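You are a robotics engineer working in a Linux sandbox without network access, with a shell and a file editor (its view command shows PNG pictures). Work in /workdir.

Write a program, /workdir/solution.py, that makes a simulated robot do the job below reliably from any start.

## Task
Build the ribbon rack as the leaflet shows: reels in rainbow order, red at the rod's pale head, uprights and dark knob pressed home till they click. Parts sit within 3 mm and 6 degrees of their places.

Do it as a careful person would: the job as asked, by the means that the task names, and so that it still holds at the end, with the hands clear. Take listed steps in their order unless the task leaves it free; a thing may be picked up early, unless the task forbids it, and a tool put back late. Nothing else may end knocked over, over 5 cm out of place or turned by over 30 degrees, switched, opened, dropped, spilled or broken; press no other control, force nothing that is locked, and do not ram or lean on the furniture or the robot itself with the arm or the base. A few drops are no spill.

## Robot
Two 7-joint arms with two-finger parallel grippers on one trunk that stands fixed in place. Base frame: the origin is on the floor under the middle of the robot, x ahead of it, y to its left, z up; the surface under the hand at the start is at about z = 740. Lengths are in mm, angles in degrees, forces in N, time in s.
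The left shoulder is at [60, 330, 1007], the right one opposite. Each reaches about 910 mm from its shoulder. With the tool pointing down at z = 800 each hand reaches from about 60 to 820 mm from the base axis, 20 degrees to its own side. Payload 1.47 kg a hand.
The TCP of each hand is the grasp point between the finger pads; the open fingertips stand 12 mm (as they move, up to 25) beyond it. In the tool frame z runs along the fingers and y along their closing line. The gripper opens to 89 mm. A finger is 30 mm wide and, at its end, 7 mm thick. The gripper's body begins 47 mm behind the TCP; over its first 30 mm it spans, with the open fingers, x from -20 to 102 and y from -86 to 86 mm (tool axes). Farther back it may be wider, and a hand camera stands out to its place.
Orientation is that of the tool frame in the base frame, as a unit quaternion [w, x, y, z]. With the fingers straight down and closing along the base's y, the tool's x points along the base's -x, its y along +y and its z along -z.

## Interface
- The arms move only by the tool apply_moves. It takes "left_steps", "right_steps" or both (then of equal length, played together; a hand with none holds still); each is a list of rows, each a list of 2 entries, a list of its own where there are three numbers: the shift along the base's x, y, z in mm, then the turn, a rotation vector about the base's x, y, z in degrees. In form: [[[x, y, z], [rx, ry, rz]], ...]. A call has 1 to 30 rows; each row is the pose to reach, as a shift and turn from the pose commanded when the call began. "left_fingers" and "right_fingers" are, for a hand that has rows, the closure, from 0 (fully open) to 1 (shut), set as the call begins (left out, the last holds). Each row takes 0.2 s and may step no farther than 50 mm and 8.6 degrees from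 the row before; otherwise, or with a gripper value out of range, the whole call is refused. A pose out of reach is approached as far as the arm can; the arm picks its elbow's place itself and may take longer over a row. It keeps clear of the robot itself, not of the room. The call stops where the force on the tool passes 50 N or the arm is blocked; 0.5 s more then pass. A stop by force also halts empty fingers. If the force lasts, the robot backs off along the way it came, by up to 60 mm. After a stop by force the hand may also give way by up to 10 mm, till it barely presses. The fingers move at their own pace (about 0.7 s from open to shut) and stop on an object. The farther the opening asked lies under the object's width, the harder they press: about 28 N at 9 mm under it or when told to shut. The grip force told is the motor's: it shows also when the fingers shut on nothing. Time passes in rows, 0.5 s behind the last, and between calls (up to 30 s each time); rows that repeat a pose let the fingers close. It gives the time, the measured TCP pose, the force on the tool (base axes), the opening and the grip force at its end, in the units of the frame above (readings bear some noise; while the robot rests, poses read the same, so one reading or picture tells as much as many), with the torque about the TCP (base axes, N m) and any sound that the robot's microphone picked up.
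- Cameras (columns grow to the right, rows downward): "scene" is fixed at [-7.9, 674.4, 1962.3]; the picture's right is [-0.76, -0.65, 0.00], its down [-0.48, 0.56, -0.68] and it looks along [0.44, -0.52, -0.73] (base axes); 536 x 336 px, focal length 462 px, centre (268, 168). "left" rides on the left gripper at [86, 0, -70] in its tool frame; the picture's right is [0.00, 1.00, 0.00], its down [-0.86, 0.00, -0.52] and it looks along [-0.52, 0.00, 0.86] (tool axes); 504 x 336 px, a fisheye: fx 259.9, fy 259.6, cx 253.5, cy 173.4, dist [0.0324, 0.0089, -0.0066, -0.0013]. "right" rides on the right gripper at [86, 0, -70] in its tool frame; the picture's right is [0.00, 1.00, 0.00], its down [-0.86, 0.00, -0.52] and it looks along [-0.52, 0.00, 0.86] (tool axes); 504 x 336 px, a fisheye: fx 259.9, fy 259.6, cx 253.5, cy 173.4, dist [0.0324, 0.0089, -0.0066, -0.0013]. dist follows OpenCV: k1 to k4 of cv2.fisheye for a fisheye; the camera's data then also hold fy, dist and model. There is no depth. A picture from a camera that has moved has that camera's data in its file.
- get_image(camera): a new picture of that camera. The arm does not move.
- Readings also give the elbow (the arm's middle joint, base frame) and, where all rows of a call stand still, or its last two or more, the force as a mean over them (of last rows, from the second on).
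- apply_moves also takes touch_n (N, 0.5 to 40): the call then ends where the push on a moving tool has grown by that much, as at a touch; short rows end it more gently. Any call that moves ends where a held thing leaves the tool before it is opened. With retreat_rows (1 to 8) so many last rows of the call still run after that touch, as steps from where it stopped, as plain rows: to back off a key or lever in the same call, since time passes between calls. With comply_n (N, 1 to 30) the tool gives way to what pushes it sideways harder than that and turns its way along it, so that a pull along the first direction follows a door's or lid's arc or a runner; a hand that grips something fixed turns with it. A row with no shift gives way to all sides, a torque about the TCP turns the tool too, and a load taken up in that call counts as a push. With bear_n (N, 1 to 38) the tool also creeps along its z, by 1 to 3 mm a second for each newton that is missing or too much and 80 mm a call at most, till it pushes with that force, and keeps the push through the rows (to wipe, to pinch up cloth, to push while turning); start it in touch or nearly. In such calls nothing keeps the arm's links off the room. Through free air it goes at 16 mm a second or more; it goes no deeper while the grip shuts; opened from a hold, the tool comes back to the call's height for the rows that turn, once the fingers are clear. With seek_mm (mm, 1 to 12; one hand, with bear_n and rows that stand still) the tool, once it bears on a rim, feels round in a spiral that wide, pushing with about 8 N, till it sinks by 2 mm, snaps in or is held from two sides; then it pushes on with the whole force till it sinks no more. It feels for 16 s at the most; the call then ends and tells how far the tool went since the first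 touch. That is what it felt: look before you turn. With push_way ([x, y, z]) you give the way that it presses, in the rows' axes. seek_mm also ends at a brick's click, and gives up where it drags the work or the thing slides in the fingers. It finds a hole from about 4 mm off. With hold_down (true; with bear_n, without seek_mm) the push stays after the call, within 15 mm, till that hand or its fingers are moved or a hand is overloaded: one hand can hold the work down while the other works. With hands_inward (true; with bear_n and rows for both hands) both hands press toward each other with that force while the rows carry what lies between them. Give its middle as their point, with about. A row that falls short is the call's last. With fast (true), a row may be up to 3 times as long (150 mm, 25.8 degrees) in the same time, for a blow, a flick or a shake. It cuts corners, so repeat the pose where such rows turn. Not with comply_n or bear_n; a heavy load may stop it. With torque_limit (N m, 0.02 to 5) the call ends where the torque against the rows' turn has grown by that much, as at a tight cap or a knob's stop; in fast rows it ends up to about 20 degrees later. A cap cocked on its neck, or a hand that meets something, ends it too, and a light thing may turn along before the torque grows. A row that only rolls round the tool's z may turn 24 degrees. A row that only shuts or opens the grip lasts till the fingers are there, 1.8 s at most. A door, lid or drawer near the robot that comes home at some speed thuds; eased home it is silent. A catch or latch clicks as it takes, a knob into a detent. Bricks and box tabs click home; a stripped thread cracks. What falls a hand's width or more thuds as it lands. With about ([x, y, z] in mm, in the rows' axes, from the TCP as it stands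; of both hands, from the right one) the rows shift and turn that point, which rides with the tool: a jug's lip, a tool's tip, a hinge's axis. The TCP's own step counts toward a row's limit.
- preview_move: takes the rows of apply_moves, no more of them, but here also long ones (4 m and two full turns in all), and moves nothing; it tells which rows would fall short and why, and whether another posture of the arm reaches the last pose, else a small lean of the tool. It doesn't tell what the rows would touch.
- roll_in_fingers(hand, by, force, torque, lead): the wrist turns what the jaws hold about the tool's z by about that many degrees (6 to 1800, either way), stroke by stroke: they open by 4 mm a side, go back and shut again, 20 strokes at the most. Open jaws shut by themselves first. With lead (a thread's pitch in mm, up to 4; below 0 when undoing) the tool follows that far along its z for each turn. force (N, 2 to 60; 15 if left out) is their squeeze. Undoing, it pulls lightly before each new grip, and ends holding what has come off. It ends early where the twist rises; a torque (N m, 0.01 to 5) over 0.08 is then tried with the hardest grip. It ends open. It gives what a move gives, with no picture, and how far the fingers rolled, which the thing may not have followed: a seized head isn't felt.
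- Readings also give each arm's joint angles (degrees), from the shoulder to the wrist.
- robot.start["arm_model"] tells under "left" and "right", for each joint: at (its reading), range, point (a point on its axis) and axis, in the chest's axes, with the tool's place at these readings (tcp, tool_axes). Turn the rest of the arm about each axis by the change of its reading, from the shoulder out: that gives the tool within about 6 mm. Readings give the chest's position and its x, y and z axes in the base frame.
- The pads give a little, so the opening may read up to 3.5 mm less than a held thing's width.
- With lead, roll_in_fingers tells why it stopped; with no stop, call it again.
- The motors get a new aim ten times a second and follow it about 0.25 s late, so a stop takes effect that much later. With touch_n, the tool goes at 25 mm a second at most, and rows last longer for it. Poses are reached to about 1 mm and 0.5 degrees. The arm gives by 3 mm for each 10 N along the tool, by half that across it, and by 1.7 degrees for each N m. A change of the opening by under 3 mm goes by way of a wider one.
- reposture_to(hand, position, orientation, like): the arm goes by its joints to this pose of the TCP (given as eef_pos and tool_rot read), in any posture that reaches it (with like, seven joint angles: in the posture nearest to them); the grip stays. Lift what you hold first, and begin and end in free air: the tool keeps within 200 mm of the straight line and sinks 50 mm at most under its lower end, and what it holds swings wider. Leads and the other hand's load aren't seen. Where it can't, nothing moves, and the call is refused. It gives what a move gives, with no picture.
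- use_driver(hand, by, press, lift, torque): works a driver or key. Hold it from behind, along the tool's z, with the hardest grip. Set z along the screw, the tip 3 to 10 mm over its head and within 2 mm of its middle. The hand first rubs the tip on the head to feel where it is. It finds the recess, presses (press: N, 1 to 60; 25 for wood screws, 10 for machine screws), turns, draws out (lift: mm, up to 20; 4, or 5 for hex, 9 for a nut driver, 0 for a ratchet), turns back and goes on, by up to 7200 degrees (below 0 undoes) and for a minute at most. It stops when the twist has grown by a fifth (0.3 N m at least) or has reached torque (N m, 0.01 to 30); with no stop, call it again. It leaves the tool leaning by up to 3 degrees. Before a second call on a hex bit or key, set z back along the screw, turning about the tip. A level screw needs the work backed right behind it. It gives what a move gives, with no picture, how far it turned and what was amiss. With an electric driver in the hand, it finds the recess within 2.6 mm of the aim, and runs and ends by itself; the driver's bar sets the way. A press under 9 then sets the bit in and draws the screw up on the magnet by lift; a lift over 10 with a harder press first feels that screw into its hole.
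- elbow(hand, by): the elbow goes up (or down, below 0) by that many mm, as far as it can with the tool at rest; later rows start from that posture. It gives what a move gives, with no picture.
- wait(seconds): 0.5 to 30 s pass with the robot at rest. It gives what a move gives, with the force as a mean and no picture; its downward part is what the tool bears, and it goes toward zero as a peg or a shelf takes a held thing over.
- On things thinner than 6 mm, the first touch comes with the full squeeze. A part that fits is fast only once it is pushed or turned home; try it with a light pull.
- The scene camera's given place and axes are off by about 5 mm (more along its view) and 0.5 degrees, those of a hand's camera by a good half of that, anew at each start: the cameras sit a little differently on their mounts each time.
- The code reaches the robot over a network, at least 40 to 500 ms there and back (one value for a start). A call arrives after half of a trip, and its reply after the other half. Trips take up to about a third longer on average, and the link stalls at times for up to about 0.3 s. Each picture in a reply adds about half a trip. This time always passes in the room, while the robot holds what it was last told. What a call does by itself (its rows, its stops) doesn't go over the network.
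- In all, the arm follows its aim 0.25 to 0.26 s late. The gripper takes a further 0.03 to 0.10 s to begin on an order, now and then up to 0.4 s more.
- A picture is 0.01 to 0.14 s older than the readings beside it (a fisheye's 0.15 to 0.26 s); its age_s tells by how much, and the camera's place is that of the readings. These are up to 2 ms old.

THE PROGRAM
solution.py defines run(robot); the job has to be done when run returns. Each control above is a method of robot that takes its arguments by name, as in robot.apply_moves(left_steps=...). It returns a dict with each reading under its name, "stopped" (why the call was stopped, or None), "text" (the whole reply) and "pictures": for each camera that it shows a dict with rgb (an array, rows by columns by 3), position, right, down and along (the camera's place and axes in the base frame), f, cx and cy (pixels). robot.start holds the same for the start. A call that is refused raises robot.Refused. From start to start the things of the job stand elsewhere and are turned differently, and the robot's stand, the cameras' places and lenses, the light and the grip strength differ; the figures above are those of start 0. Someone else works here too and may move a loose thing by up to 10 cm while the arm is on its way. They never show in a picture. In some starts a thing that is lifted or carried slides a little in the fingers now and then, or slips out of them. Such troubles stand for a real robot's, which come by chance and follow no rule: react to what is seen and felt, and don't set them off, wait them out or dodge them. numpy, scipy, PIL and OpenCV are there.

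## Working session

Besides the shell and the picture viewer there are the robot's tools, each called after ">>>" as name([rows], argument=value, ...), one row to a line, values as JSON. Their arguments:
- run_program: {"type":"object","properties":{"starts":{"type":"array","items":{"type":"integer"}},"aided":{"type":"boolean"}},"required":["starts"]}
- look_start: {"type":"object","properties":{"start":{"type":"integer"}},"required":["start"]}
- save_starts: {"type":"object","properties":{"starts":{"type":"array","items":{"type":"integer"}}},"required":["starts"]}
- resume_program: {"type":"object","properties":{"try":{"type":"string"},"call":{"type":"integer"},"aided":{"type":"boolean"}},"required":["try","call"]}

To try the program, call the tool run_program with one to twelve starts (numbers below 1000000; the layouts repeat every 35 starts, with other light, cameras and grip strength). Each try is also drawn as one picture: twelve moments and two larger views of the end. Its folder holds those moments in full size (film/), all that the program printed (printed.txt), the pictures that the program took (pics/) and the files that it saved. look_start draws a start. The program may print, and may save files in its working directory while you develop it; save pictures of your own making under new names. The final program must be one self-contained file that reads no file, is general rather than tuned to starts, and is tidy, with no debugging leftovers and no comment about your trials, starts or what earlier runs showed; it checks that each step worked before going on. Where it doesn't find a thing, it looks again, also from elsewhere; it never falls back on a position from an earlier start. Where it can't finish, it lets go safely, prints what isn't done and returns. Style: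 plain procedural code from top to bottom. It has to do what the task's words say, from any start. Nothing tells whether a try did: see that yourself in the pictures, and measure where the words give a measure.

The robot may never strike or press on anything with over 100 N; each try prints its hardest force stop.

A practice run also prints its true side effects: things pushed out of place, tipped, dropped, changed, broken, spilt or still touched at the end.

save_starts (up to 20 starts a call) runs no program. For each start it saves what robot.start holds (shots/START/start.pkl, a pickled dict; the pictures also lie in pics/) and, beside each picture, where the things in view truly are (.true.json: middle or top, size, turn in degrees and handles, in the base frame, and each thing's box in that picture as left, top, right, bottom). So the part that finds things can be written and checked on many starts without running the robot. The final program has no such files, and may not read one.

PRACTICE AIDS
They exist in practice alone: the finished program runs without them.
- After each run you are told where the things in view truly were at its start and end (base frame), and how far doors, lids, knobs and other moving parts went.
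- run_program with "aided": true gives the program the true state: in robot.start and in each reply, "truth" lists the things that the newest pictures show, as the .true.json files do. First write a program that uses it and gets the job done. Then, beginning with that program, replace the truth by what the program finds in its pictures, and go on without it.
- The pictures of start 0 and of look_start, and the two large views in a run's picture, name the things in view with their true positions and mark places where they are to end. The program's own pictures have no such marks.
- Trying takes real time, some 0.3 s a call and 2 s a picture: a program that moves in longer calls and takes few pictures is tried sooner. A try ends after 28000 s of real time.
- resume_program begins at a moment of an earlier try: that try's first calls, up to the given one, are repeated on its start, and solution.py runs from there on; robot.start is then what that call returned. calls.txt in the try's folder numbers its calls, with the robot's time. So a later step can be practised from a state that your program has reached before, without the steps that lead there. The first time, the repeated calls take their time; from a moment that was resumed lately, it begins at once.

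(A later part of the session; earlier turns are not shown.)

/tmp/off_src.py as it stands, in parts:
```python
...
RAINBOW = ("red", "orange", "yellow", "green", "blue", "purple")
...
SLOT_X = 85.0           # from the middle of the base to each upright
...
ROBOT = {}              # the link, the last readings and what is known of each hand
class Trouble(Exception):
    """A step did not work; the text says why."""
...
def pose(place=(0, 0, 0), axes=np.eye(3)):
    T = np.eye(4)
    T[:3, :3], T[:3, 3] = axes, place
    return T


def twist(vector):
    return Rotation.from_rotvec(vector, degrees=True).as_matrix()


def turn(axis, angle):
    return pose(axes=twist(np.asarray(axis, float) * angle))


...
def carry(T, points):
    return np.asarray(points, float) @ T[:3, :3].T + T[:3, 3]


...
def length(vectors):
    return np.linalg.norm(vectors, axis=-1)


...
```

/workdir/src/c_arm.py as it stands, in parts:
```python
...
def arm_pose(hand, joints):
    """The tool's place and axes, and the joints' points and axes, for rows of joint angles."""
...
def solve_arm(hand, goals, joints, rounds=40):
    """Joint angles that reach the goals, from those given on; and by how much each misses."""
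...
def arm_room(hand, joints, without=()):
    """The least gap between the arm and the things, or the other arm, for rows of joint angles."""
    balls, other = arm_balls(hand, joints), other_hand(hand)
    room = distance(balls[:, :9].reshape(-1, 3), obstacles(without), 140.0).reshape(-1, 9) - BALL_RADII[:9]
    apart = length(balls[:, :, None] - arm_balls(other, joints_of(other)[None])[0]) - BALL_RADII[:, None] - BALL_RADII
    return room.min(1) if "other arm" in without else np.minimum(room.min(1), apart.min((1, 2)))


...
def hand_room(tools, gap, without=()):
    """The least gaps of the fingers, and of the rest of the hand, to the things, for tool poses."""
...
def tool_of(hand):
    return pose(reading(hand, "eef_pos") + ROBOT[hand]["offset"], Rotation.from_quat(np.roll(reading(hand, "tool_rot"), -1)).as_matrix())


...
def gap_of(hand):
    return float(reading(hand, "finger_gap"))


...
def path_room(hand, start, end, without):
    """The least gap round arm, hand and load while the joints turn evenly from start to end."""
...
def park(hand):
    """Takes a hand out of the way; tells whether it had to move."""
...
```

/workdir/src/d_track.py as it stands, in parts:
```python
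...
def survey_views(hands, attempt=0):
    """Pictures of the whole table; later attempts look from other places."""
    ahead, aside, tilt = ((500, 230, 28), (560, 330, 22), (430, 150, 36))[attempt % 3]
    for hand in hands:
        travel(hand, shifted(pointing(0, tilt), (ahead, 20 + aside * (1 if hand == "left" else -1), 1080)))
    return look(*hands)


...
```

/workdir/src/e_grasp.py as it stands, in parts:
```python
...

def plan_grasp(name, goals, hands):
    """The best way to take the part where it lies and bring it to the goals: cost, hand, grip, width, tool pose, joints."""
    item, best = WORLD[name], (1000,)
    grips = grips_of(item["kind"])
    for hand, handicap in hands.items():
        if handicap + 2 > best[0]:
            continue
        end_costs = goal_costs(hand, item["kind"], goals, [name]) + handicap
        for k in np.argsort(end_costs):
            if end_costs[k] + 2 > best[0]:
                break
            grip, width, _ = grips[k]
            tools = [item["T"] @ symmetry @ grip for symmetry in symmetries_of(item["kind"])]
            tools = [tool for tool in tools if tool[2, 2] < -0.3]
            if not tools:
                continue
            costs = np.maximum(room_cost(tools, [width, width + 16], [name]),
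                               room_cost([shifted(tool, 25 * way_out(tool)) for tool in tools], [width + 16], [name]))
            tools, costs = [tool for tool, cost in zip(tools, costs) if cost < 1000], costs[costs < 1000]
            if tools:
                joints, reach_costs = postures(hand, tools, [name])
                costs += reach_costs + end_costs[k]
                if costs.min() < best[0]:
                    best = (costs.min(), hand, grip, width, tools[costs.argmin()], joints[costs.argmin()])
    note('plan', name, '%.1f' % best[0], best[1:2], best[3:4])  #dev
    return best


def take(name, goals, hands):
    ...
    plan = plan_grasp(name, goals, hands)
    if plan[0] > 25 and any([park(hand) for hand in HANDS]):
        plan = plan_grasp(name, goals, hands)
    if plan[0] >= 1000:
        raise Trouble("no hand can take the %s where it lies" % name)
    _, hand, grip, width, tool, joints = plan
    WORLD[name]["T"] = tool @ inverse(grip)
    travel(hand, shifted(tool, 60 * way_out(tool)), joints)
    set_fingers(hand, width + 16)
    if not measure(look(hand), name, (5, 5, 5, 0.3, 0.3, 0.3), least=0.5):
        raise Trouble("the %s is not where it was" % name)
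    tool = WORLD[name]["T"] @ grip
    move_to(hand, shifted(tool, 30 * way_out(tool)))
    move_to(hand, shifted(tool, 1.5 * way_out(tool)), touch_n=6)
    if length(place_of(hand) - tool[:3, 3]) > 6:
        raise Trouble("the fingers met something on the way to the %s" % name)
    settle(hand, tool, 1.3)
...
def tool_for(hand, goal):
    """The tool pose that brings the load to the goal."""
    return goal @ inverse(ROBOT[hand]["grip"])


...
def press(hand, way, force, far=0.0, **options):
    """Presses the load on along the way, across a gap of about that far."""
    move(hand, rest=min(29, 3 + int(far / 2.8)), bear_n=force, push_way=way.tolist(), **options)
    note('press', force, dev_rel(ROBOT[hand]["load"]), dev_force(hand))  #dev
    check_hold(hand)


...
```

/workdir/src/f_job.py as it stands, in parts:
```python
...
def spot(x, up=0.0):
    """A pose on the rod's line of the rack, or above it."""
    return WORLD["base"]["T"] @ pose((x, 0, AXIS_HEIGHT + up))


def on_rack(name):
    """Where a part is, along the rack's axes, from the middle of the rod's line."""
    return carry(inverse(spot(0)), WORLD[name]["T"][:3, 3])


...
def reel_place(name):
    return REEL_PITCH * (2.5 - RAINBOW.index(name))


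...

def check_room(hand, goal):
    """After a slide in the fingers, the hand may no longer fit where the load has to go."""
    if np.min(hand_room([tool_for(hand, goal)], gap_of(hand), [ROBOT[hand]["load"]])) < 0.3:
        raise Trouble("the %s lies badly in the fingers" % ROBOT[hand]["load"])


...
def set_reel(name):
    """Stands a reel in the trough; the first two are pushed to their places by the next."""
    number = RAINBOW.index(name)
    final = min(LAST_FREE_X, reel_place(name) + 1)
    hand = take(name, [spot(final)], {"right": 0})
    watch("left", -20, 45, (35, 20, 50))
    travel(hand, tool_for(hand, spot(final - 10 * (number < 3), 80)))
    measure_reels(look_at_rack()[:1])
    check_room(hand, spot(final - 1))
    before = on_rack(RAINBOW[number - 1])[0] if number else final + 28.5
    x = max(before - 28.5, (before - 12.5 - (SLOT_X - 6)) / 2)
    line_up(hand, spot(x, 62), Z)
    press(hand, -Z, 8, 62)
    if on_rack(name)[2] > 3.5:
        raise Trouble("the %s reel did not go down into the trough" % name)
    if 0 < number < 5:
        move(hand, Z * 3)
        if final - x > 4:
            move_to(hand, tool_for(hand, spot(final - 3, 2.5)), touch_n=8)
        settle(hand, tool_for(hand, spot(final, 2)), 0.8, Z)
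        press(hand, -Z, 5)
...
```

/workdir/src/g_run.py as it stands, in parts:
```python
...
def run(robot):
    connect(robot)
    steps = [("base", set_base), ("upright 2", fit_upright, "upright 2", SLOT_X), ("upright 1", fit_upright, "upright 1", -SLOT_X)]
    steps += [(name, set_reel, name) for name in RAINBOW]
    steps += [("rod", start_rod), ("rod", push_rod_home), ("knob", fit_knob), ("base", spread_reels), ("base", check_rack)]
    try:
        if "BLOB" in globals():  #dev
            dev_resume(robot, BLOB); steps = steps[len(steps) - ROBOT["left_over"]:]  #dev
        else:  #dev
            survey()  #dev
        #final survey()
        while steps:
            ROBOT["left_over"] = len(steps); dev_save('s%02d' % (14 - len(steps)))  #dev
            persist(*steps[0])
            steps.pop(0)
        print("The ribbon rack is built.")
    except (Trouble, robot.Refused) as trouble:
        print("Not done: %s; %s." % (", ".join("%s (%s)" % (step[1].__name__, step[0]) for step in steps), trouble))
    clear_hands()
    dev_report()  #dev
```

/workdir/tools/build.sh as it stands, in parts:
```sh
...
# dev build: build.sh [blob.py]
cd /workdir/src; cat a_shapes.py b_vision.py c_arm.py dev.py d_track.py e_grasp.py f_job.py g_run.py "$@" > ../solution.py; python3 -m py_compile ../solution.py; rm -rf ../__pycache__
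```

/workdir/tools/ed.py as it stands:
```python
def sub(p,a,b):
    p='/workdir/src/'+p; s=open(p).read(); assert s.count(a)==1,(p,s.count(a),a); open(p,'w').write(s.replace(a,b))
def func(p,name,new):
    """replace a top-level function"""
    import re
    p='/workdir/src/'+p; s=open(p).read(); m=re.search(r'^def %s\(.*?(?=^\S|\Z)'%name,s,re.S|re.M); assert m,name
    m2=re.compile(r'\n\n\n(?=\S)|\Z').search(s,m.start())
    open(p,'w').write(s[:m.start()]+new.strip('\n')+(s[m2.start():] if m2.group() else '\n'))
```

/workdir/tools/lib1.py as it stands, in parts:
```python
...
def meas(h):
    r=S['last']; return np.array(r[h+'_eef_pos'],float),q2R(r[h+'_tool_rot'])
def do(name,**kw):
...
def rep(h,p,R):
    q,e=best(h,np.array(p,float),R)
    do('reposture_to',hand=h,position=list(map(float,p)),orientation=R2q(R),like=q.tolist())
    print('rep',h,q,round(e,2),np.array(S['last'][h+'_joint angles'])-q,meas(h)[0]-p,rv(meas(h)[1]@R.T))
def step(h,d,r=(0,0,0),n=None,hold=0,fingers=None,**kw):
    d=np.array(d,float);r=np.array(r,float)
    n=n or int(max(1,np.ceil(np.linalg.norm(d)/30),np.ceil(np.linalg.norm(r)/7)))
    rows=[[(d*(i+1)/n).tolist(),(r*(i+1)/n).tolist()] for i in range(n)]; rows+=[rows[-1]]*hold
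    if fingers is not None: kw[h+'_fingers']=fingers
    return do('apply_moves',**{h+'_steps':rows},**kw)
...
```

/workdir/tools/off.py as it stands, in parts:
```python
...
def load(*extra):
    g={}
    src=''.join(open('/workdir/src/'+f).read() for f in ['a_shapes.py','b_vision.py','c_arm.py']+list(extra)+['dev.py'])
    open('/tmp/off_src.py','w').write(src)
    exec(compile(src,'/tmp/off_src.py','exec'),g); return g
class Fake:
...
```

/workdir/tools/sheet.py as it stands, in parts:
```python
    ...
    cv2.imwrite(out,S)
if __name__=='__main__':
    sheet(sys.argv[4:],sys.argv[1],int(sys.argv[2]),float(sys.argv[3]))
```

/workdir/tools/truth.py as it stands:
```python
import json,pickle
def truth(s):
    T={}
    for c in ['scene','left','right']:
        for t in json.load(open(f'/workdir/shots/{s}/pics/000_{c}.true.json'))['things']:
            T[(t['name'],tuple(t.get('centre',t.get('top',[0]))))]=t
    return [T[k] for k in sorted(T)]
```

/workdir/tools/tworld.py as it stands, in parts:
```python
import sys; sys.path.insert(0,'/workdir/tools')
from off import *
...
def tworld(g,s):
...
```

>>> run_program(starts=[1,5,9,12], aided=true)

```text
start 1: the program ran to its end; ended at 378 s after 204 calls; force stops 0; side effects: none; picture: runs/015_start1/film.png
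truly, at the start (base frame, mm): ribbon rack base middle [681.0, 93.0, 769.0], turned -75.0 degrees; ribbon rod middle [552.0, 261.0, 774.0], turned 0.0 degrees; red ribbon reel middle [586.0, -247.0, 761.0], turned 175.0 degrees; orange ribbon reel middle [438.0, 29.0, 757.0], turned -118.0 degrees; yellow ribbon reel middle [710.0, -128.0, 761.0], turned -166.0 degrees; green ribbon reel middle [472.0, -173.0, 761.0], turned -89.0 degrees; blue ribbon reel middle [762.0, -234.0, 761.0], turned -173.0 degrees; purple ribbon reel middle [632.0, -168.0, 761.0], turned -178.0 degrees; walnut upright middle [723.0, 328.0, 790.0], turned -90.0 degrees; walnut upright middle [723.0, 272.0, 790.0], turned -90.0 degrees; walnut end knob middle [522.0, -28.0, 758.0], turned 98.0 degrees; yellow baby t-shirt middle [676.0, 555.0, 772.0]
truly, at the end (base frame, mm): ribbon rack base middle [681.0, 93.0, 769.0], turned -75.0 degrees; ribbon rod middle [552.0, 261.0, 774.0], turned 0.0 degrees; red ribbon reel middle [677.0, 107.0, 808.0], turned 15.0 degrees; orange ribbon reel middle [436.0, 27.0, 757.0], turned -116.0 degrees; yellow ribbon reel middle [710.0, -128.0, 761.0], turned -166.0 degrees; green ribbon reel middle [472.0, -173.0, 761.0], turned -89.0 degrees; blue ribbon reel middle [762.0, -234.0, 761.0], turned -173.0 degrees; purple ribbon reel middle [632.0, -168.0, 761.0], turned -178.0 degrees; walnut upright middle [659.0, 175.0, 792.0], turned -75.0 degrees; walnut upright middle [703.0, 11.0, 792.0], turned -75.0 degrees; walnut end knob middle [522.0, -28.0, 758.0], turned 98.0 degrees; rod cradle middle [553.0, 270.0, 762.0], turned -90.0 degrees; pink baby t-shirt middle [677.0, -446.0, 773.0]; upright holder middle [723.0, 300.0, 758.0], turned -90.0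 degrees; grey project board middle [623.0, 50.0, 744.0], turned -90.0 degrees
Trouble with the orange: the orange lies badly in the fingers
Trouble with the orange: the orange lies badly in the fingers
Trouble with the orange: the orange lies badly in the fingers
Trouble with the orange: the orange lies badly in the fingers
Trouble with the orange: the orange lies badly in the fingers
Not done: set_reel (orange), set_reel (yellow), set_reel (green), set_reel (blue), set_reel (purple), start_rod (rod), push_rod_home (rod), fit_knob (knob), spread_reels (base), check_rack (base); the orange lies badly in the fingers.

start 5: the program ran to its end; ended at 349 s after 196 calls; force stops 0; side effects: rr orange is still touched; picture: runs/015_start5/film.png
truly, at the start (base frame, mm): ribbon rack base middle [659.0, 28.0, 769.0], turned 5.0 degrees; ribbon rod middle [552.0, 311.0, 774.0], turned 0.0 degrees; red ribbon reel middle [636.0, -246.0, 761.0], turned -90.0 degrees; orange ribbon reel middle [471.0, 64.0, 761.0], turned 101.0 degrees; yellow ribbon reel middle [723.0, -100.0, 761.0], turned -90.0 degrees; green ribbon reel middle [456.0, -157.0, 760.0], turned 149.0 degrees; blue ribbon reel middle [741.0, -172.0, 761.0], turned 8.0 degrees; purple ribbon reel middle [644.0, -93.0, 761.0], turned -66.0 degrees; walnut upright middle [723.0, 378.0, 790.0], turned -90.0 degrees; walnut upright middle [723.0, 322.0, 790.0], turned -90.0 degrees; walnut end knob middle [497.0, -26.0, 758.0], turned 26.0 degrees; rod cradle middle [553.0, 320.0, 762.0], turned -90.0 degrees; grey project board middle [623.0, 100.0, 744.0], turned -90.0 degrees
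truly, at the end (base frame, mm): ribbon rack base middle [642.0, 101.0, 769.0], turned 90.0 degrees; ribbon rod middle [552.0, 311.0, 774.0], turned 0.0 degrees; red ribbon reel middle [642.0, 116.0, 808.0], turned -180.0 degrees; orange ribbon reel middle [642.0, 106.0, 888.0], turned 0.0 degrees; yellow ribbon reel middle [723.0, -100.0, 761.0], turned -90.0 degrees; green ribbon reel middle [456.0, -157.0, 760.0], turned 149.0 degrees; blue ribbon reel middle [741.0, -172.0, 761.0], turned 8.0 degrees; purple ribbon reel middle [644.0, -93.0, 761.0], turned -66.0 degrees; walnut upright middle [642.0, 186.0, 792.0], turned -89.0 degrees; walnut upright middle [642.0, 16.0, 792.0], turned -89.0 degrees; walnut end knob middle [497.0, -26.0, 758.0], turned 26.0 degrees; grey project board middle [623.0, 100.0, 744.0], turned -90.0 degrees; ribbon rack leaflet middle [896.0, 95.0, 873.0], turned -89.0 degrees; rod cradle middle [553.0, 320.0, 762.0], turned -90.0 degrees; upright holder middle [723.0, 350.0, 758.0], turned -90.0 degrees
Trouble with the orange: the orange lies badly in the fingers
Trouble with the orange: the orange lies badly in the fingers
Trouble with the orange: the orange lies badly in the fingers
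Trouble with the orange: the orange lies badly in the fingers
Trouble with the orange: the right hand cannot reach where it has to go
Not done: set_reel (orange), set_reel (yellow), set_reel (green), set_reel (blue), set_reel (purple), start_rod (rod), push_rod_home (rod), fit_knob (knob), spread_reels (base), check_rack (base); the right hand cannot reach where it has to go.
The right hand is not clear: the right hand cannot reach where it has to go

start 9: the program ran to its end; ended at 396 s after 202 calls; force stops 0; side effects: none; picture: runs/015_start9/film.png
truly, at the start (base frame, mm): ribbon rack base middle [445.0, 246.0, 766.0], turned 89.0 degrees; ribbon rod middle [552.0, 261.0, 774.0], turned 0.0 degrees; red ribbon reel middle [609.0, -271.0, 761.0], turned -91.0 degrees; orange ribbon reel middle [565.0, 24.0, 761.0], turned 75.0 degrees; yellow ribbon reel middle [727.0, -112.0, 761.0], turned 76.0 degrees; green ribbon reel middle [524.0, -202.0, 761.0], turned 31.0 degrees; blue ribbon reel middle [767.0, -293.0, 761.0], turned -113.0 degrees; purple ribbon reel middle [628.0, -140.0, 761.0], turned -90.0 degrees; walnut upright middle [723.0, 328.0, 790.0], turned -90.0 degrees; walnut upright middle [723.0, 272.0, 790.0], turned -90.0 degrees; walnut end knob middle [499.0, -54.0, 758.0], turned -131.0 degrees; rod cradle middle [553.0, 270.0, 762.0], turned -90.0 degrees; upright holder middle [723.0, 300.0, 758.0], turned -90.0 degrees; yellow baby t-shirt middle [676.0, 555.0, 772.0]; grey project board middle [623.0, 50.0, 744.0], turned -90.0 degrees
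truly, at the end (base frame, mm): ribbon rack base middle [684.0, 72.0, 769.0], turned 90.0 degrees; ribbon rod middle [552.0, 261.0, 774.0], turned 0.0 degrees; red ribbon reel middle [684.0, 86.0, 808.0], turned -180.0 degrees; orange ribbon reel middle [566.0, 26.0, 761.0], turned 81.0 degrees; yellow ribbon reel middle [727.0, -112.0, 761.0], turned 76.0 degrees; green ribbon reel middle [524.0, -202.0, 761.0], turned 31.0 degrees; blue ribbon reel middle [767.0, -293.0, 761.0], turned -113.0 degrees; purple ribbon reel middle [628.0, -140.0, 761.0], turned -90.0 degrees; walnut upright middle [684.0, 157.0, 792.0], turned -89.0 degrees; walnut upright middle [685.0, -13.0, 792.0], turned -89.0 degrees; walnut end knob middle [499.0, -54.0, 758.0], turned -131.0 degrees; rod cradle middle [553.0, 270.0, 762.0], turned -90.0 degrees; pink baby t-shirt middle [677.0, -446.0, 773.0]; upright holder middle [723.0, 300.0, 758.0], turned -90.0 degrees; grey project board middle [623.0, 50.0, 744.0], turned -90.0 degrees
Trouble with the orange: the orange lies badly in the fingers
Trouble with the orange: the orange lies badly in the fingers
Trouble with the orange: the orange lies badly in the fingers
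Trouble with the orange: the orange lies badly in the fingers
Trouble with the orange: the right hand cannot reach where it has to go
Not done: set_reel (orange), set_reel (yellow), set_reel (green), set_reel (blue), set_reel (purple), start_rod (rod), push_rod_home (rod), fit_knob (knob), spread_reels (base), check_rack (base); the right hand cannot reach where it has to go.

start 12: the program ran to its end; ended at 343 s after 176 calls; force stops 0; side effects: rr orange is still touched; picture: runs/015_start12/film.png
truly, at the start (base frame, mm): ribbon rack base middle [663.0, 50.0, 769.0], turned -90.0 degrees; ribbon rod middle [552.0, 261.0, 774.0], turned 0.0 degrees; red ribbon reel middle [591.0, -327.0, 758.0], turned -140.0 degrees; orange ribbon reel middle [574.0, 6.0, 761.0], turned -84.0 degrees; yellow ribbon reel middle [723.0, -150.0, 761.0], turned -90.0 degrees; green ribbon reel middle [455.0, -207.0, 760.0], turned 133.0 degrees; blue ribbon reel middle [676.0, -275.0, 761.0], turned 9.0 degrees; purple ribbon reel middle [631.0, -120.0, 761.0], turned -73.0 degrees; walnut upright middle [723.0, 328.0, 790.0], turned -90.0 degrees; walnut upright middle [723.0, 272.0, 790.0], turned -90.0 degrees; walnut end knob middle [472.0, -76.0, 758.0], turned 122.0 degrees; rod cradle middle [553.0, 270.0, 762.0], turned -90.0 degrees; grey project board middle [623.0, 50.0, 744.0], turned -90.0 degrees; upright holder middle [723.0, 300.0, 758.0], turned -90.0 degrees; pink baby t-shirt middle [677.0, -446.0, 773.0]
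truly, at the end (base frame, mm): ribbon rack base middle [663.0, 50.0, 769.0], turned -90.0 degrees; ribbon rod middle [552.0, 261.0, 774.0], turned 0.0 degrees; red ribbon reel middle [663.0, 65.0, 807.0], turned 180.0 degrees; yellow ribbon reel middle [723.0, -150.0, 761.0], turned -90.0 degrees; green ribbon reel middle [455.0, -207.0, 760.0], turned 133.0 degrees; blue ribbon reel middle [676.0, -275.0, 761.0], turned 9.0 degrees; purple ribbon reel middle [631.0, -120.0, 761.0], turned -73.0 degrees; walnut upright middle [663.0, 135.0, 792.0], turned -89.0 degrees; walnut upright middle [663.0, -35.0, 792.0], turned -90.0 degrees; walnut end knob middle [472.0, -76.0, 758.0], turned 122.0 degrees; rod cradle middle [553.0, 270.0, 762.0], turned -90.0 degrees; pink baby t-shirt middle [677.0, -446.0, 773.0]; upright holder middle [723.0, 300.0, 758.0], turned -90.0 degrees; grey project board middle [623.0, 50.0, 744.0], turned -90.0 degrees
Trouble with the orange: the orange lies badly in the fingers
Trouble with the orange: the orange lies badly in the fingers
Trouble with the orange: the orange left the fingers
Trouble with the orange: the orange is nowhere to be seen
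Trouble with the orange: the orange is nowhere to be seen
Not done: set_reel (orange), set_reel (yellow), set_reel (green), set_reel (blue), set_reel (purple), start_rod (rod), push_rod_home (rod), fit_knob (knob), spread_reels (base), check_rack (base); the orange is nowhere to be seen.
```

```bash
cd /workdir; for s in 1 5 9 12; do tail -1 runs/015_start$s/log.txt; done; cut -c1-220 runs/015_start12/log.txt | sed -n '/saved s04/,$p' | grep -v "fit .* q 0.[6-9]" | head -40; echo; cut -c1-200 runs/015_start5/log.txt | sed -n '/saved s00/,/saved s03/p'
```

```text
[200] END 377.7 cpu 46
[196] END 349.0 cpu 53
[201] END 395.9 cpu 57
[176] END 342.5 cpu 85
[103] == saved s04
[103] plan orange 6.2 ('right',) (56,)
[112] closed F[-0.3  0.3  0.7] T[-0.01  0.03  0.01] gap 55.1 [0.61 0.24 0.59]
[118] reels [15.03] []
[118] TROUBLE orange the orange lies badly in the fingers
[127] reels [14.89] []
[127] TROUBLE orange the orange lies badly in the fingers
[129]    <129 reposture_to heard: thud || 
[130]    <130 reposture_to heard: thud | stopped (right hand): the held thing left the tool; the commanded pose is now the measured one || 
[130] TROUBLE orange the orange left the fingers
[152] TROUBLE orange the orange is nowhere to be seen
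[174] TROUBLE orange the orange is nowhere to be seen
[176] END 342.5 cpu 85

[31] == saved s00
[31] site 4.565846584719894 [641.8  99.5 748.7] x[0.001, 1.0, -0.0] z[0.0, 0.0, 1.0]
[31] plan base 2.0 ('right',) (44,)
[35] fit base q 0.91 1 by [ 0.05 -0.18  0.2 ] [-0.01  0.2  -0.06]
[39] closed F[-0.6  1.2 -0.1] T[ 0.03 -0.19 -0.12] gap 43.8 [-0.04  0.29  0.89]
[44] press 8 base [0. 0. 0.] rot[0. 0. 0.] F[-1.2 -1.2  4.7] T[-0.14  0.09  0.03] gap 43.8
[50] fit base q 0.80 1 by [-0.75  1.14 -0.36] [-0.   -0.    0.08]
[52] == saved s01
[52] plan upright 2 0.2 ('left',) (12,)
[57] fit upright 2 q 0.81 1 by [ 0.05 -0.35  0.68] [-0.   -0.03 -0.01]
[61] closed F[ 0.7 -0.4 -0.2] T[-0.03  0.01  0.  ] gap 12.0 [ 0.23  0.28 -0.77]
[69] fit base q 0.88 1 by [ 0.24 -0.15  0.86] [ 0.   -0.    0.07]
[69] fit upright 2 q 0.71 1 by [ 0.99 -1.21  1.19] [ 0.89  1.35 -0.42]
[73]    <73 apply_moves the left tool went since the first touch: [0.8, -0.2, -0.9] | heard: snap | stopped in row 4 (left hand): it sank and bears again, or is held from two sides; the commanded pose
[73] press 16 upright 2 [85.28 -0.86 63.25] rot[ 0.7 -0.4  0. ] F[-0.2  0.2  1. ] T[ 0.09 -0.03  0.  ] gap 12.0
[78] fit base q 0.89 1 by [ 0.11  0.5  -0.38] [-0. -0. -0.]
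[78] fit upright 2 q 0.81 1 by [ 0.26 -0.03 -0.52] [-0.4  -0.15  0.74]
[78] upright 2 [84.97 -0.26 59.48] rot[-0.1  0.4  0.7]
[78] == saved s02
[78] plan upright 1 0.3 ('left',) (12,)
[82] fit upright 1 q 0.85 1 by [ 0.15 -0.33  0.75] [-0.05 -0.03 -0.05]
[86] closed F[ 0.1 -0.6  0.2] T[ 0.02 -0.03  0.04] gap 12.1 [-0.09 -0.05  0.16]
[92] fit base q 0.86 1 by [-0.4  -0.11 -0.45] [-0. -0. -0.]
[92] fit upright 1 q 0.77 1 by [ 0.91 -1.08 -2.29] [ 0.41  0.93 -0.75]
[96]    <96 apply_moves the left tool went since the first touch: [0.7, 0.0, -0.9] | heard: snap | stopped in row 4 (left hand): it sank and bears again, or is held from two sides; the commanded pose 
[96] press 16 upright 1 [-84.95  -0.73  60.76] rot[ 0.6 -0.2  0. ] F[-0.3  0.1  0.9] T[ 0.01 -0.04  0.  ] gap 12.1
[101] fit base q 0.85 1 by [-0.06 -0.21  0.02] [ 0.   -0.   -0.07]
[101] fit upright 1 q 0.79 1 by [0.16 0.04 0.18] [ 0.27 -0.22  0.92]
[101] upright 1 [-84.96  -0.16  60.18] rot[-0.2 -0.3  0.9]
[101] == saved s03
```

View /workdir/runs/015_start12/film.png

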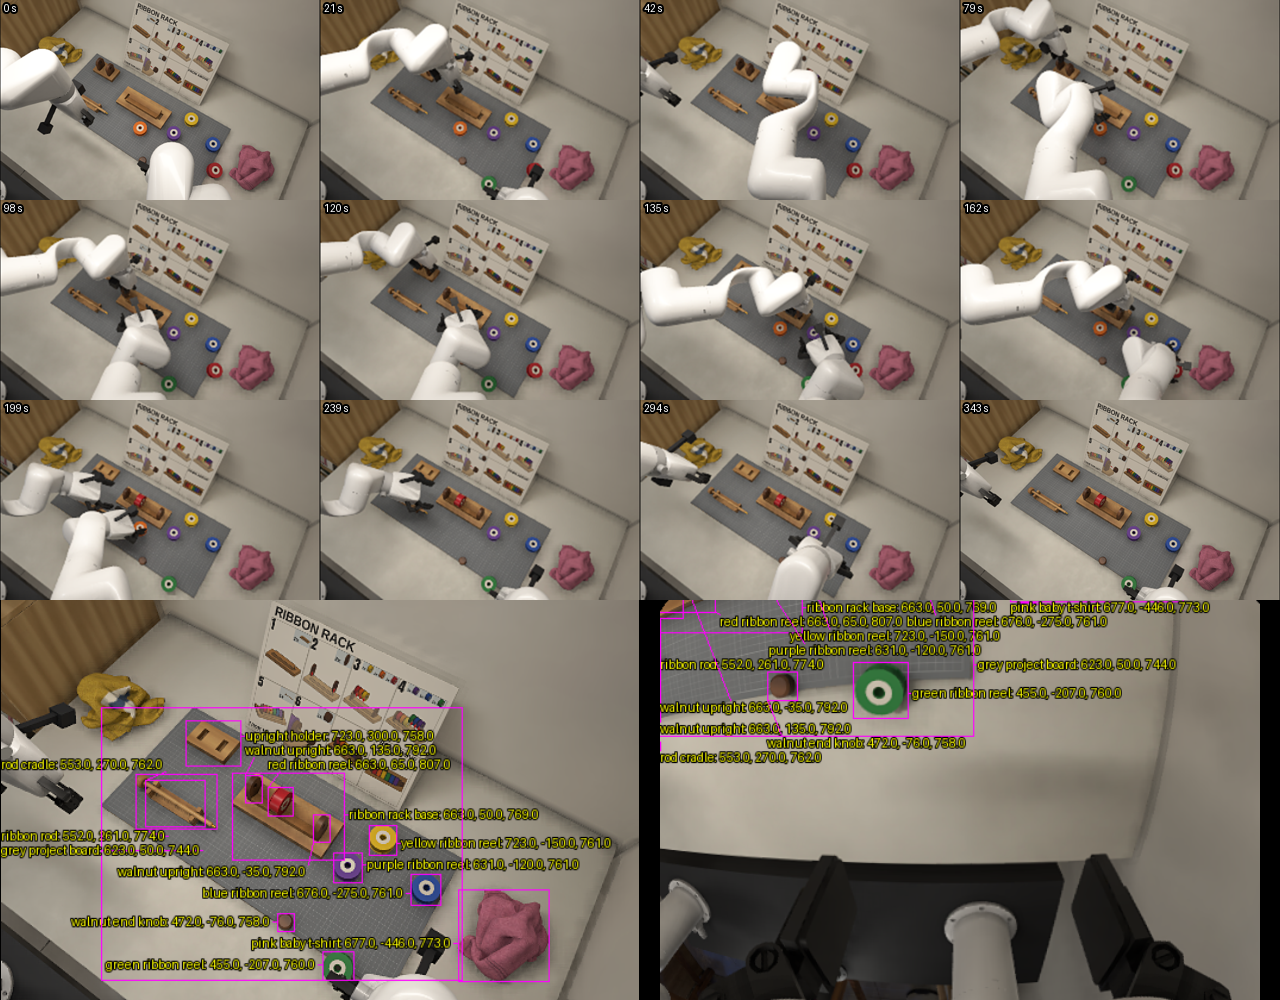

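```bash
cd /workdir; sed -n '113,134p' runs/015_start12/calls.txt | tr '\n' ';'; echo; cut -c1-200 runs/015_start12/log.txt | sed -n '/saved s04/,/^.130. TRO/p' | grep orange; cat > /tmp/a.py <<'E'
import pickle,glob,numpy as np
np.set_printoptions(precision=1,suppress=True)
for f in sorted(glob.glob('/workdir/runs/015_start12/v1[1-4]*.pkl')):
    p=pickle.load(open(f,'rb')); r=p['state']['readings']
    print(f[-8:-4],p['hand'],r['right_eef_pos'],r['right_finger_gap'],[ (t['centre'],t['tilt']) for t in p['truth'] if 'orange' in t['name']])
last=None
for f in sorted(glob.glob('/workdir/runs/015_start5/v*.pkl')):
    p=pickle.load(open(f,'rb')); L=[(t['centre'],t['yaw'],t['tilt']) for t in p['truth'] if 'leaflet' in t['name']]
    if L and L!=last: print(f[-8:-4],L); last=L
    elif L: print(f[-8:-4],end=' ')
E
python3 /tmp/a.py
```

```text
113 210.1 s apply_moves;114 213.8 s reposture_to;115 217.3 s reposture_to;116 218.5 s wait;117 218.7 s get_image;118 219.1 s get_image;119 221.1 s apply_moves;120 224.9 s reposture_to;121 226.1 s wait;122 226.3 s get_image;123 230.8 s reposture_to;124 231.9 s reposture_to;125 233.1 s wait;126 233.3 s get_image;127 233.7 s get_image;128 235.6 s apply_moves;129 238.8 s reposture_to;130 239.9 s reposture_to;131 241.4 s apply_moves;132 243.3 s apply_moves;133 247.1 s reposture_to;134 248.6 s reposture_to;
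[103] plan orange 6.2 ('right',) (56,)
[108] fit orange q 0.92 1 by [-0.06  0.15  0.84] [ 0. -0. -0.]
[118] fit orange q 0.89 1 by [ 0.08  0.72 -0.57] [-0.01  0.    0.11]
[118] TROUBLE orange the orange lies badly in the fingers
[127] fit orange q 0.88 1 by [-0.02 -0.01 -0.03] [-0.12  0.    0.09]
[127] TROUBLE orange the orange lies badly in the fingers
[130] TROUBLE orange the orange left the fingers
v117 left [663.6, 38.5, 895.7] 55.1 [([664.0, 54.0, 888.0], 90)]
v118 right [663.6, 38.5, 895.7] 55.1 [([664.0, 54.0, 888.0], 90)]
v122 left [663.6, 38.5, 895.7] 55.1 [([664.0, 55.0, 888.0], 90)]
v126 left [663.6, 38.4, 895.7] 55.1 [([664.0, 54.0, 888.0], 90)]
v127 right [663.6, 38.4, 895.7] 55.1 [([664.0, 54.0, 888.0], 90)]
v136 left [500.1, -211.0, 1080.5] 88.6 [([69.0, -161.0, 75.0], 127)]
v137 right [500.1, -211.0, 1080.5] 88.6 [([69.0, -161.0, 75.0], 127)]
v141 left [559.5, -309.7, 1080.3] 88.6 [([69.0, -161.0, 75.0], 127)]
v142 right [559.5, -309.7, 1080.3] 88.6 [([69.0, -161.0, 75.0], 127)]
v146 left [429.7, -128.9, 1080.2] 88.6 [([69.0, -161.0, 75.0], 127)]
v147 right [429.7, -128.9, 1080.2] 88.6 [([69.0, -161.0, 75.0], 127)]
v009 [([896.0, 95.0, 873.0], -89.0, 0)]
v012 v015 v018 v022 v025 v028 v031 v035 v049 v050 v057 v068 v069 v077 v078 v082 v091 v092 v100 v101 v106 v117 v118 v126 v131 v140 v141 v146 v150 v151 v173 v183 v184 v189 v193 v194 
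```

```bash
cd /workdir; python3 - <<'E'
import sys; sys.path.insert(0,'tools')
from ed import *
sub('f_job.py','''    check_room(hand, spot(final - 1))
    before = on_rack(RAINBOW[number - 1])[0] if number else final + 28.5
    x = max(before - 28.5, (before - 12.5 - (SLOT_X - 6)) / 2)
''','''    before = on_rack(RAINBOW[number - 1])[0] if number else final + 28.5
    x = max(before - 28.5, (before - 12.5 - (SLOT_X - 6)) / 2)
    check_room(hand, spot(max(x, final)), RAINBOW)
''')
func('f_job.py','check_room','''
def check_room(hand, goal, without=()):
    """After a slide in the fingers, the hand may no longer fit where the load has to go."""
    if np.min(hand_room([tool_for(hand, goal)], gap_of(hand), [ROBOT[hand]["load"], *without])) < 0.3:
        raise Trouble("the %s lies badly in the fingers" % ROBOT[hand]["load"])
''')
E
cat > tools/dry.py <<'E'
"""kinematic dry run: dry.py starts..."""
import sys; sys.path.insert(0,'/workdir/tools')
from tworld import *
from scipy.spatial.transform import Rotation
import time
def setup(s,verbose=False):
    g=load('d_track.py','e_grasp.py','f_job.py','g_run.py'); G=type('G',(),{'__getattr__':lambda s,k:g[k]})()
    log=[]; g['note']=(print if verbose else lambda *a:None); g['dev_save']=lambda t:None; g['dev_report']=lambda:None; g['call']=g['_call']
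    W,R=g['WORLD'],g['ROBOT']; st=Fake(s).start
    S={'width':None,'carry':None,'t':0}
    class L:
        class Refused(Exception): pass
        start=st
        J={h:np.array(st[h+'_joint angles'],float) for h in('left','right')}; gap={'left':89.,'right':89.}
        def reply(o,text=''):
            r={'text':text,'stopped':None}
            for h in o.J:
                p,Rm=G.arm_pose(h,o.J[h][None])[:2]
                r.update({h+'_eef_pos':p[0],h+'_tool_rot':np.roll(Rotation.from_matrix(Rm[0]).as_quat(),1),h+'_joint angles':o.J[h].copy(),h+'_finger_gap':o.gap[h],h+'_grip_force':0,h+'_wrist_force':[0,0,0],h+'_ft_torque':[0,0,0]})
            return r
        def track(o,h,Js,kind):
            ld=R[h]['load']; P,Rm=G.arm_pose(h,Js)[:2]
            if kind=='swing' and 'base' in W:
                room=G.path_room(h,Js[0],Js[-1],[ld] if ld else [])
                if room<6: log.append('tight %s %s %.0f @%s'%(h,ld,room,S.get('step')))
            elif 'base' in W:
                room=G.arm_room(h,Js,[ld] if ld else []).min()
                if room<3: log.append('armtight %s %.0f @%s'%(h,room,S.get('step')))
            if ld:
                c=np.array([G.carry(G.pose(p,r)@R[h]['grip'],(0,0,0)) for p,r in zip(P,Rm)])
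                e=S.setdefault('c',{}).setdefault(ld,{'far':0,'top':0,'swings':0,'deg':0,'minx':1e9})
                e['far']+=G.length(np.diff(c,axis=0)).sum(); e['top']=max(e['top'],c[:,2].max()-749); e['minx']=min(e['minx'],c[:,0].min())
                if kind=='swing': e['swings']+=1; e['deg']+=np.abs(Js[-1]-Js[0]).max()
        def wait(o,**k): return o.reply()
        def reposture_to(o,hand,position,orientation,like):
            T=G.pose(position,Rotation.from_quat(np.roll(orientation,-1)).as_matrix())
            j,m=G.solve_arm(hand,T[None],np.array([like]),20)
            if m[0]>1: raise L.Refused('reach')
            o.track(hand,np.linspace(o.J[hand],j[0],12),'swing'); o.J[hand]=j[0]; return o.reply()
        def apply_moves(o,**k):
            h='left' if 'left_steps' in k else 'right'; text=''
            p,Rm=G.arm_pose(h,o.J[h][None])[:2]; T0=G.pose(p[0],Rm[0]); Js=[o.J[h]]; rows=k[h+'_steps']
            if h+'_fingers' in k:
                want=89*(1-k[h+'_fingers']); o.gap[h]=max(want,S['width']) if S['width'] and want<o.gap[h] and want<S['width']-5 and S['hand']==h else want
                if o.gap[h]!=want: S['width']=None
            if 'bear_n' in k:
                ld=R[h]['load']; way=np.array(k['push_way'])
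                far=G.on_rack(ld)[2] if way[2]<-.9 else 50 if ld=='rod' else G.KNOB_X-G.on_rack(ld)[0]
                if way[2]<-.9 and (ld=='base' or G.length(G.on_rack(ld)[1:2])>10): far=35
                rows=[[way*far*u,[0,0,0]] for u in(.3,.6,1)]; text='heard: snap' if 'seek_mm' in k else ''
            for sh,ro in rows:
                j,m=G.solve_arm(h,G.pose(T0[:3,3]+sh,G.twist(np.array(ro,float))@T0[:3,:3])[None],Js[-1][None],8); Js.append(j[0])
            j,m=G.solve_arm(h,G.pose(T0[:3,3]+sh,G.twist(np.array(ro,float))@T0[:3,:3])[None],Js[-1][None],20); Js[-1]=j[0]
            if m[0]>1: log.append('short %s %.0f @%s'%(h,m[0],S.get('step')))
            o.track(h,np.array(Js),'rows'); o.J[h]=Js[-1]; return o.reply(text)
    link=L()
    def survey():
        keep=dict(R); tworld(g,s); R.update(keep); R['readings']=link.reply()
        if s==9: W['base']['T']=W['base']['T']@G.turn(G.X,8)
        for h in link.J: R[h]['aim']=G.tool_of(h)
        G.survey_views(G.HANDS); G.park('left')
    pg=g['plan_grasp']
    def plan(name,goals,hands):
        p=pg(name,goals,hands)
        if p[0]<1000: S['width'],S['hand']=p[3],p[1]; S.setdefault('cost',{})[name]=p[0]
        return p
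    ps=g['persist']
    def persist(part,step,*a):
        S['step']=step.__name__+' '+part
        if step.__name__=='spread_reels':
            for i,n in enumerate(G.RAINBOW): W[n]['T']=G.spot(G.reel_place(n))
        return ps(part,step,*a)
    g.update(survey=survey,plan_grasp=plan,persist=persist,look=lambda*h:[],measure=lambda*a,**k:True,measure_load=lambda*a:None,take_stock=lambda w:None,print=lambda*a:log.append(' '.join(map(str,a))))
    return g,link,S,log
if __name__=='__main__':
    allc=[]
    for s in map(int,sys.argv[1:]):
        g,link,S,log=setup(s); t=time.time(); g['run'](link)
        c=S.get('c',{}); allc+=[(k,v) for k,v in c.items()]
        print(s,'%.0fs'%(time.time()-t),[l for l in log if 'is built' not in l],'cost>20:',{k:round(v) for k,v in S['cost'].items() if v>20},'via:',{k:(v['swings'],round(v['top'])) for k,v in c.items() if v['swings']>1 or v['top']>190},flush=True)
    for kind in('upright','reel','rod','knob'):
        v=[e for k,e in allc if k.startswith(kind) or kind=='reel' and k in g['RAINBOW']]
        print(kind,{k:round(float(np.mean([e[k] for e in v])),1) for k in v[0]})
E
timeout 550 python3 tools/dry.py 1 5 12 18 & timeout 550 python3 tools/dry.py 0 9 10 29; wait
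```

```text
0 42s ['tight right blue 5 @set_reel blue', 'Trouble with the base: the left hand cannot reach where it has to go', 'Trouble with the base: the left hand cannot reach where it has to go', 'Trouble with the base: the left hand cannot reach where it has to go', 'Trouble with the base: the left hand cannot reach where it has to go', 'Trouble with the base: the left hand cannot reach where it has to go', 'Not done: spread_reels (base), check_rack (base); the left hand cannot reach where it has to go.'] cost>20: {'upright 1': 22} via: {'upright 2': (2, 183), 'red': (2, 249), 'orange': (2, 175), 'yellow': (2, 175), 'green': (2, 170), 'blue': (2, 250), 'purple': (2, 210)}
1 42s ['tight right None -13 @None', 'Trouble with the knob: the left hand cannot look at the rack', 'Trouble with the knob: the left hand cannot look at the rack', 'Trouble with the knob: the left hand cannot look at the rack', 'Trouble with the knob: the left hand cannot look at the rack', 'Trouble with the knob: the left hand cannot look at the rack', 'Not done: fit_knob (knob), spread_reels (base), check_rack (base); the left hand cannot look at the rack.'] cost>20: {} via: {'upright 2': (2, 183), 'red': (2, 170), 'orange': (2, 287), 'yellow': (2, 249), 'green': (2, 170), 'blue': (2, 210), 'purple': (2, 209), 'knob': (4, 268)}
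9 36s ['armtight right -1 @set_reel orange'] cost>20: {} via: {'upright 2': (2, 183), 'upright 1': (2, 183), 'red': (2, 169), 'orange': (2, 281), 'yellow': (2, 176), 'green': (2, 170), 'blue': (2, 210), 'purple': (2, 210)}
5 42s ['tight right None 6 @set_reel red', 'tight right None -10 @set_reel orange', 'armtight right 3 @set_reel orange', 'armtight right 3 @set_reel orange', 'armtight right -9 @set_reel orange', 'tight right orange -14 @set_reel orange', 'Trouble with the knob: the left hand cannot look at the rack', 'Trouble with the knob: the left hand cannot look at the rack', 'Trouble with the knob: the left hand cannot look at the rack', 'Trouble with the knob: the left hand cannot look at the rack', 'Trouble with the knob: the left hand cannot look at the rack', 'Not done: fit_knob (knob), spread_reels (base), check_rack (base); the left hand cannot look at the rack.'] cost>20: {} via: {'upright 2': (2, 183), 'red': (2, 250), 'orange': (2, 277), 'yellow': (2, 210), 'green': (2, 175), 'blue': (2, 210), 'purple': (2, 209), 'knob': (4, 268)}
10 27s ['Trouble with the red: no hand can take the red where it lies', 'Trouble with the red: no hand can take the red where it lies', 'Trouble with the red: no hand can take the red where it lies', 'Trouble with the red: no hand can take the red where it lies', 'Trouble with the red: no hand can take the red where it lies', 'Not done: set_reel (red), set_reel (orange), set_reel (yellow), set_reel (green), set_reel (blue), set_reel (purple), start_rod (rod), push_rod_home (rod), fit_knob (knob), spread_reels (base), check_rack (base); no hand can take the red where it lies.'] cost>20: {} via: {'upright 2': (2, 183), 'upright 1': (2, 183)}
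12 27s ['Trouble with the red: no hand can take the red where it lies', 'Trouble with the red: no hand can take the red where it lies', 'Trouble with the red: no hand can take the red where it lies', 'Trouble with the red: no hand can take the red where it lies', 'Trouble with the red: no hand can take the red where it lies', 'Not done: set_reel (red), set_reel (orange), set_reel (yellow), set_reel (green), set_reel (blue), set_reel (purple), start_rod (rod), push_rod_home (rod), fit_knob (knob), spread_reels (base), check_rack (base); no hand can take the red where it lies.'] cost>20: {} via: {'upright 2': (2, 183), 'upright 1': (2, 183)}
18 7s ['Trouble with the red: no hand can take the red where it lies', 'Trouble with the red: no hand can take the red where it lies', 'Trouble with the red: no hand can take the red where it lies', 'Trouble with the red: no hand can take the red where it lies', 'Trouble with the red: no hand can take the red where it lies', 'Not done: set_reel (red), set_reel (orange), set_reel (yellow), set_reel (green), set_reel (blue), set_reel (purple), start_rod (rod), push_rod_home (rod), fit_knob (knob), spread_reels (base), check_rack (base); no hand can take the red where it lies.'] cost>20: {} via: {'upright 2': (2, 183)}
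upright {'far': 400.3, 'top': 167.7, 'swings': 1.6, 'deg': 30.3, 'minx': 668.7}
reel {'far': 666.5, 'top': 218.8, 'swings': 2.0, 'deg': 144.3, 'minx': 542.9}
rod {'far': 342.3, 'top': 114.0, 'swings': 1.0, 'deg': 17.7, 'minx': 552.5}
knob {'far': 1369.9, 'top': 268.1, 'swings': 4.0, 'deg': 264.2, 'minx': 392.6}
29 18s ['armtight left -1 @fit_upright upright 2', 'armtight left -12 @fit_upright upright 2', 'armtight left -12 @fit_upright upright 2', 'armtight left -12 @fit_upright upright 2', 'tight right red -2 @set_reel red', 'short left 55 @start_rod rod', 'Trouble with the rod: the left hand cannot reach where it has to go', 'short left 12 @push_rod_home rod', 'Trouble with the rod: the left hand cannot reach where it has to go', 'Trouble with the rod: the left hand cannot reach where it has to go', 'Trouble with the rod: the left hand cannot reach where it has to go', 'Trouble with the rod: the left hand cannot reach where it has to go', 'Not done: push_rod_home (rod), fit_knob (knob), spread_reels (base), check_rack (base); the left hand cannot reach where it has to go.'] cost>20: {} via: {'upright 2': (2, 183), 'upright 1': (2, 183), 'orange': (2, 170), 'yellow': (2, 171), 'green': (2, 170), 'blue': (2, 170), 'purple': (2, 170)}
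upright {'far': 412.8, 'top': 177.7, 'swings': 1.9, 'deg': 27.3, 'minx': 683.5}
reel {'far': 567.1, 'top': 190.8, 'swings': 1.9, 'deg': 124.3, 'minx': 574.9}
rod {'far': 425.7, 'top': 116.4, 'swings': 1.0, 'deg': 43.6, 'minx': 569.5}
knob {'far': 292.3, 'top': 103.7, 'swings': 1.0, 'deg': 202.7, 'minx': 558.0}
```

```bash
cd /workdir; cat > /tmp/a.py <<'E'
import pickle,glob,numpy as np
for s in (1,5,9,12):
    st=pickle.load(open('/workdir/runs/015_start%d/state_s00.pkl'%s,'rb'))
    for k,w in st['world'].items():
        if k.startswith('heap'):
            b=np.array([x['box'] for x in w['solids']]); print(s,k,len(b),b[:,0,0].min(),b[:,0,1].max(),b[:,1,0].min(),b[:,1,1].max(),{int(x):int(b[b[:,0].mean(1)==x,2,1].max()) for x in np.unique(b[:,0].mean(1))})
E
python3 /tmp/a.py; python3 - <<'E'
import sys; sys.path.insert(0,'/workdir/tools')
from truth import truth
for s in range(35):
    T={t['name']:t for t in truth(s)}
    print(s,[(n[:3],t['centre'],t['size']) for n,t in T.items() if 'pink' in n],[(n[:3],t['centre'][:2],t['tilt']) for n,t in T.items() if 'reel' in n and t['centre'][1]<T.get('grey project board',T['ribbon rack base'])['centre'][1]-335]) if s in(0,10,12,15,18,21) else 0
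E
```

```text
1 heap -1 24 -585.0 -435.0 -150.0 30.0 {-570: 15, -540: 55, -510: 95, -480: 115, -450: 115}
1 heap 1 26 405.0 615.0 -150.0 30.0 {420: 115, 450: 115, 480: 115, 510: 115, 540: 115, 570: 115, 600: 115}
5 heap -1 24 -585.0 -435.0 -150.0 30.0 {-570: 15, -540: 55, -510: 95, -480: 115, -450: 115}
5 heap 1 33 405.0 615.0 -330.0 30.0 {420: 115, 450: 115, 480: 115, 510: 115, 540: 115, 570: 115, 600: 115}
9 heap -1 25 -585.0 -435.0 -150.0 30.0 {-570: 15, -540: 55, -510: 95, -480: 115, -450: 115}
9 heap 1 31 405.0 615.0 -150.0 30.0 {420: 115, 450: 115, 480: 115, 510: 115, 540: 115, 570: 115, 600: 115}
12 heap -1 25 -585.0 -405.0 -150.0 30.0 {-570: 15, -540: 55, -510: 95, -480: 115, -450: 115, -420: 115}
12 heap 1 29 405.0 615.0 -300.0 30.0 {420: 115, 450: 115, 480: 115, 510: 115, 540: 115, 570: 115, 600: 115}
0 [] [('blu', [749.0, -414.0], 17), ('red', [670.0, -384.0], 0)]
10 [] [('blu', [800.0, -296.0], 12), ('red', [626.0, -345.0], 0)]Traceback (most recent call last):
  File "<stdin>", line 5, in <module>
KeyError: 'size'
```

```bash
cd /workdir; python3 - <<'E'
import cv2,numpy as np,pickle
ims=[]
for s in (10,15,21,18):
    st=pickle.load(open(f'shots/{s}/start.pkl','rb')); im=st['pictures']['scene']['rgb'][:,:,::-1]
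    p=st['pictures']['scene']; 
    import sys; sys.path.insert(0,'tools'); from truth import truth
    T={t['name']:t for t in truth(s)}; c=np.array(T['red ribbon reel']['centre'])+(30,-50,0)-p['position']
    u=int(p['cx']+p['f']*c@p['right']/(c@p['along'])); v=int(p['cy']+p['f']*c@p['down']/(c@p['along']))
    im=cv2.copyMakeBorder(im,80,80,80,80,0)[v+20:v+140,u+15:u+145]
    ims.append(cv2.resize(im,None,fx=3,fy=3,interpolation=cv2.INTER_CUBIC)); print(s,T['red ribbon reel']['centre'],T['blue ribbon reel']['centre'],T.get('pink baby t-shirt'))
cv2.imwrite('v/a.png',np.hstack(ims))
E
```

```text
10 [626.0, -345.0, 752.0] [800.0, -296.0, 758.0] None
15 [619.0, -328.0, 758.0] [892.0, -208.0, 752.0] {'name': 'pink baby t-shirt', 'centre': [677.0, -446.0, 773.0], 'corners': [[614.0, -379.0, 749.0], [599.0, -470.0, 754.0], [752.0, -491.0, 753.0], [745.0, -377.0, 747.0]], 'top_z': 842.0, 'box': [128, 152, 219, 260]}
21 [608.0, -287.0, 761.0] [806.0, -350.0, 752.0] {'name': 'pink baby t-shirt', 'centre': [677.0, -446.0, 773.0], 'corners': [[614.0, -379.0, 749.0], [599.0, -470.0, 754.0], [752.0, -491.0, 753.0], [745.0, -377.0, 747.0]], 'top_z': 842.0, 'box': [127, 180, 210, 271]}
18 [605.0, -233.0, 757.0] [730.0, -222.0, 759.0] {'name': 'pink baby t-shirt', 'centre': [677.0, -346.0, 773.0], 'corners': [[614.0, -279.0, 749.0], [599.0, -370.0, 754.0], [751.0, -391.0, 753.0], [745.0, -277.0, 747.0]], 'top_z': 842.0, 'box': [128, 187, 198, 268]}
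```

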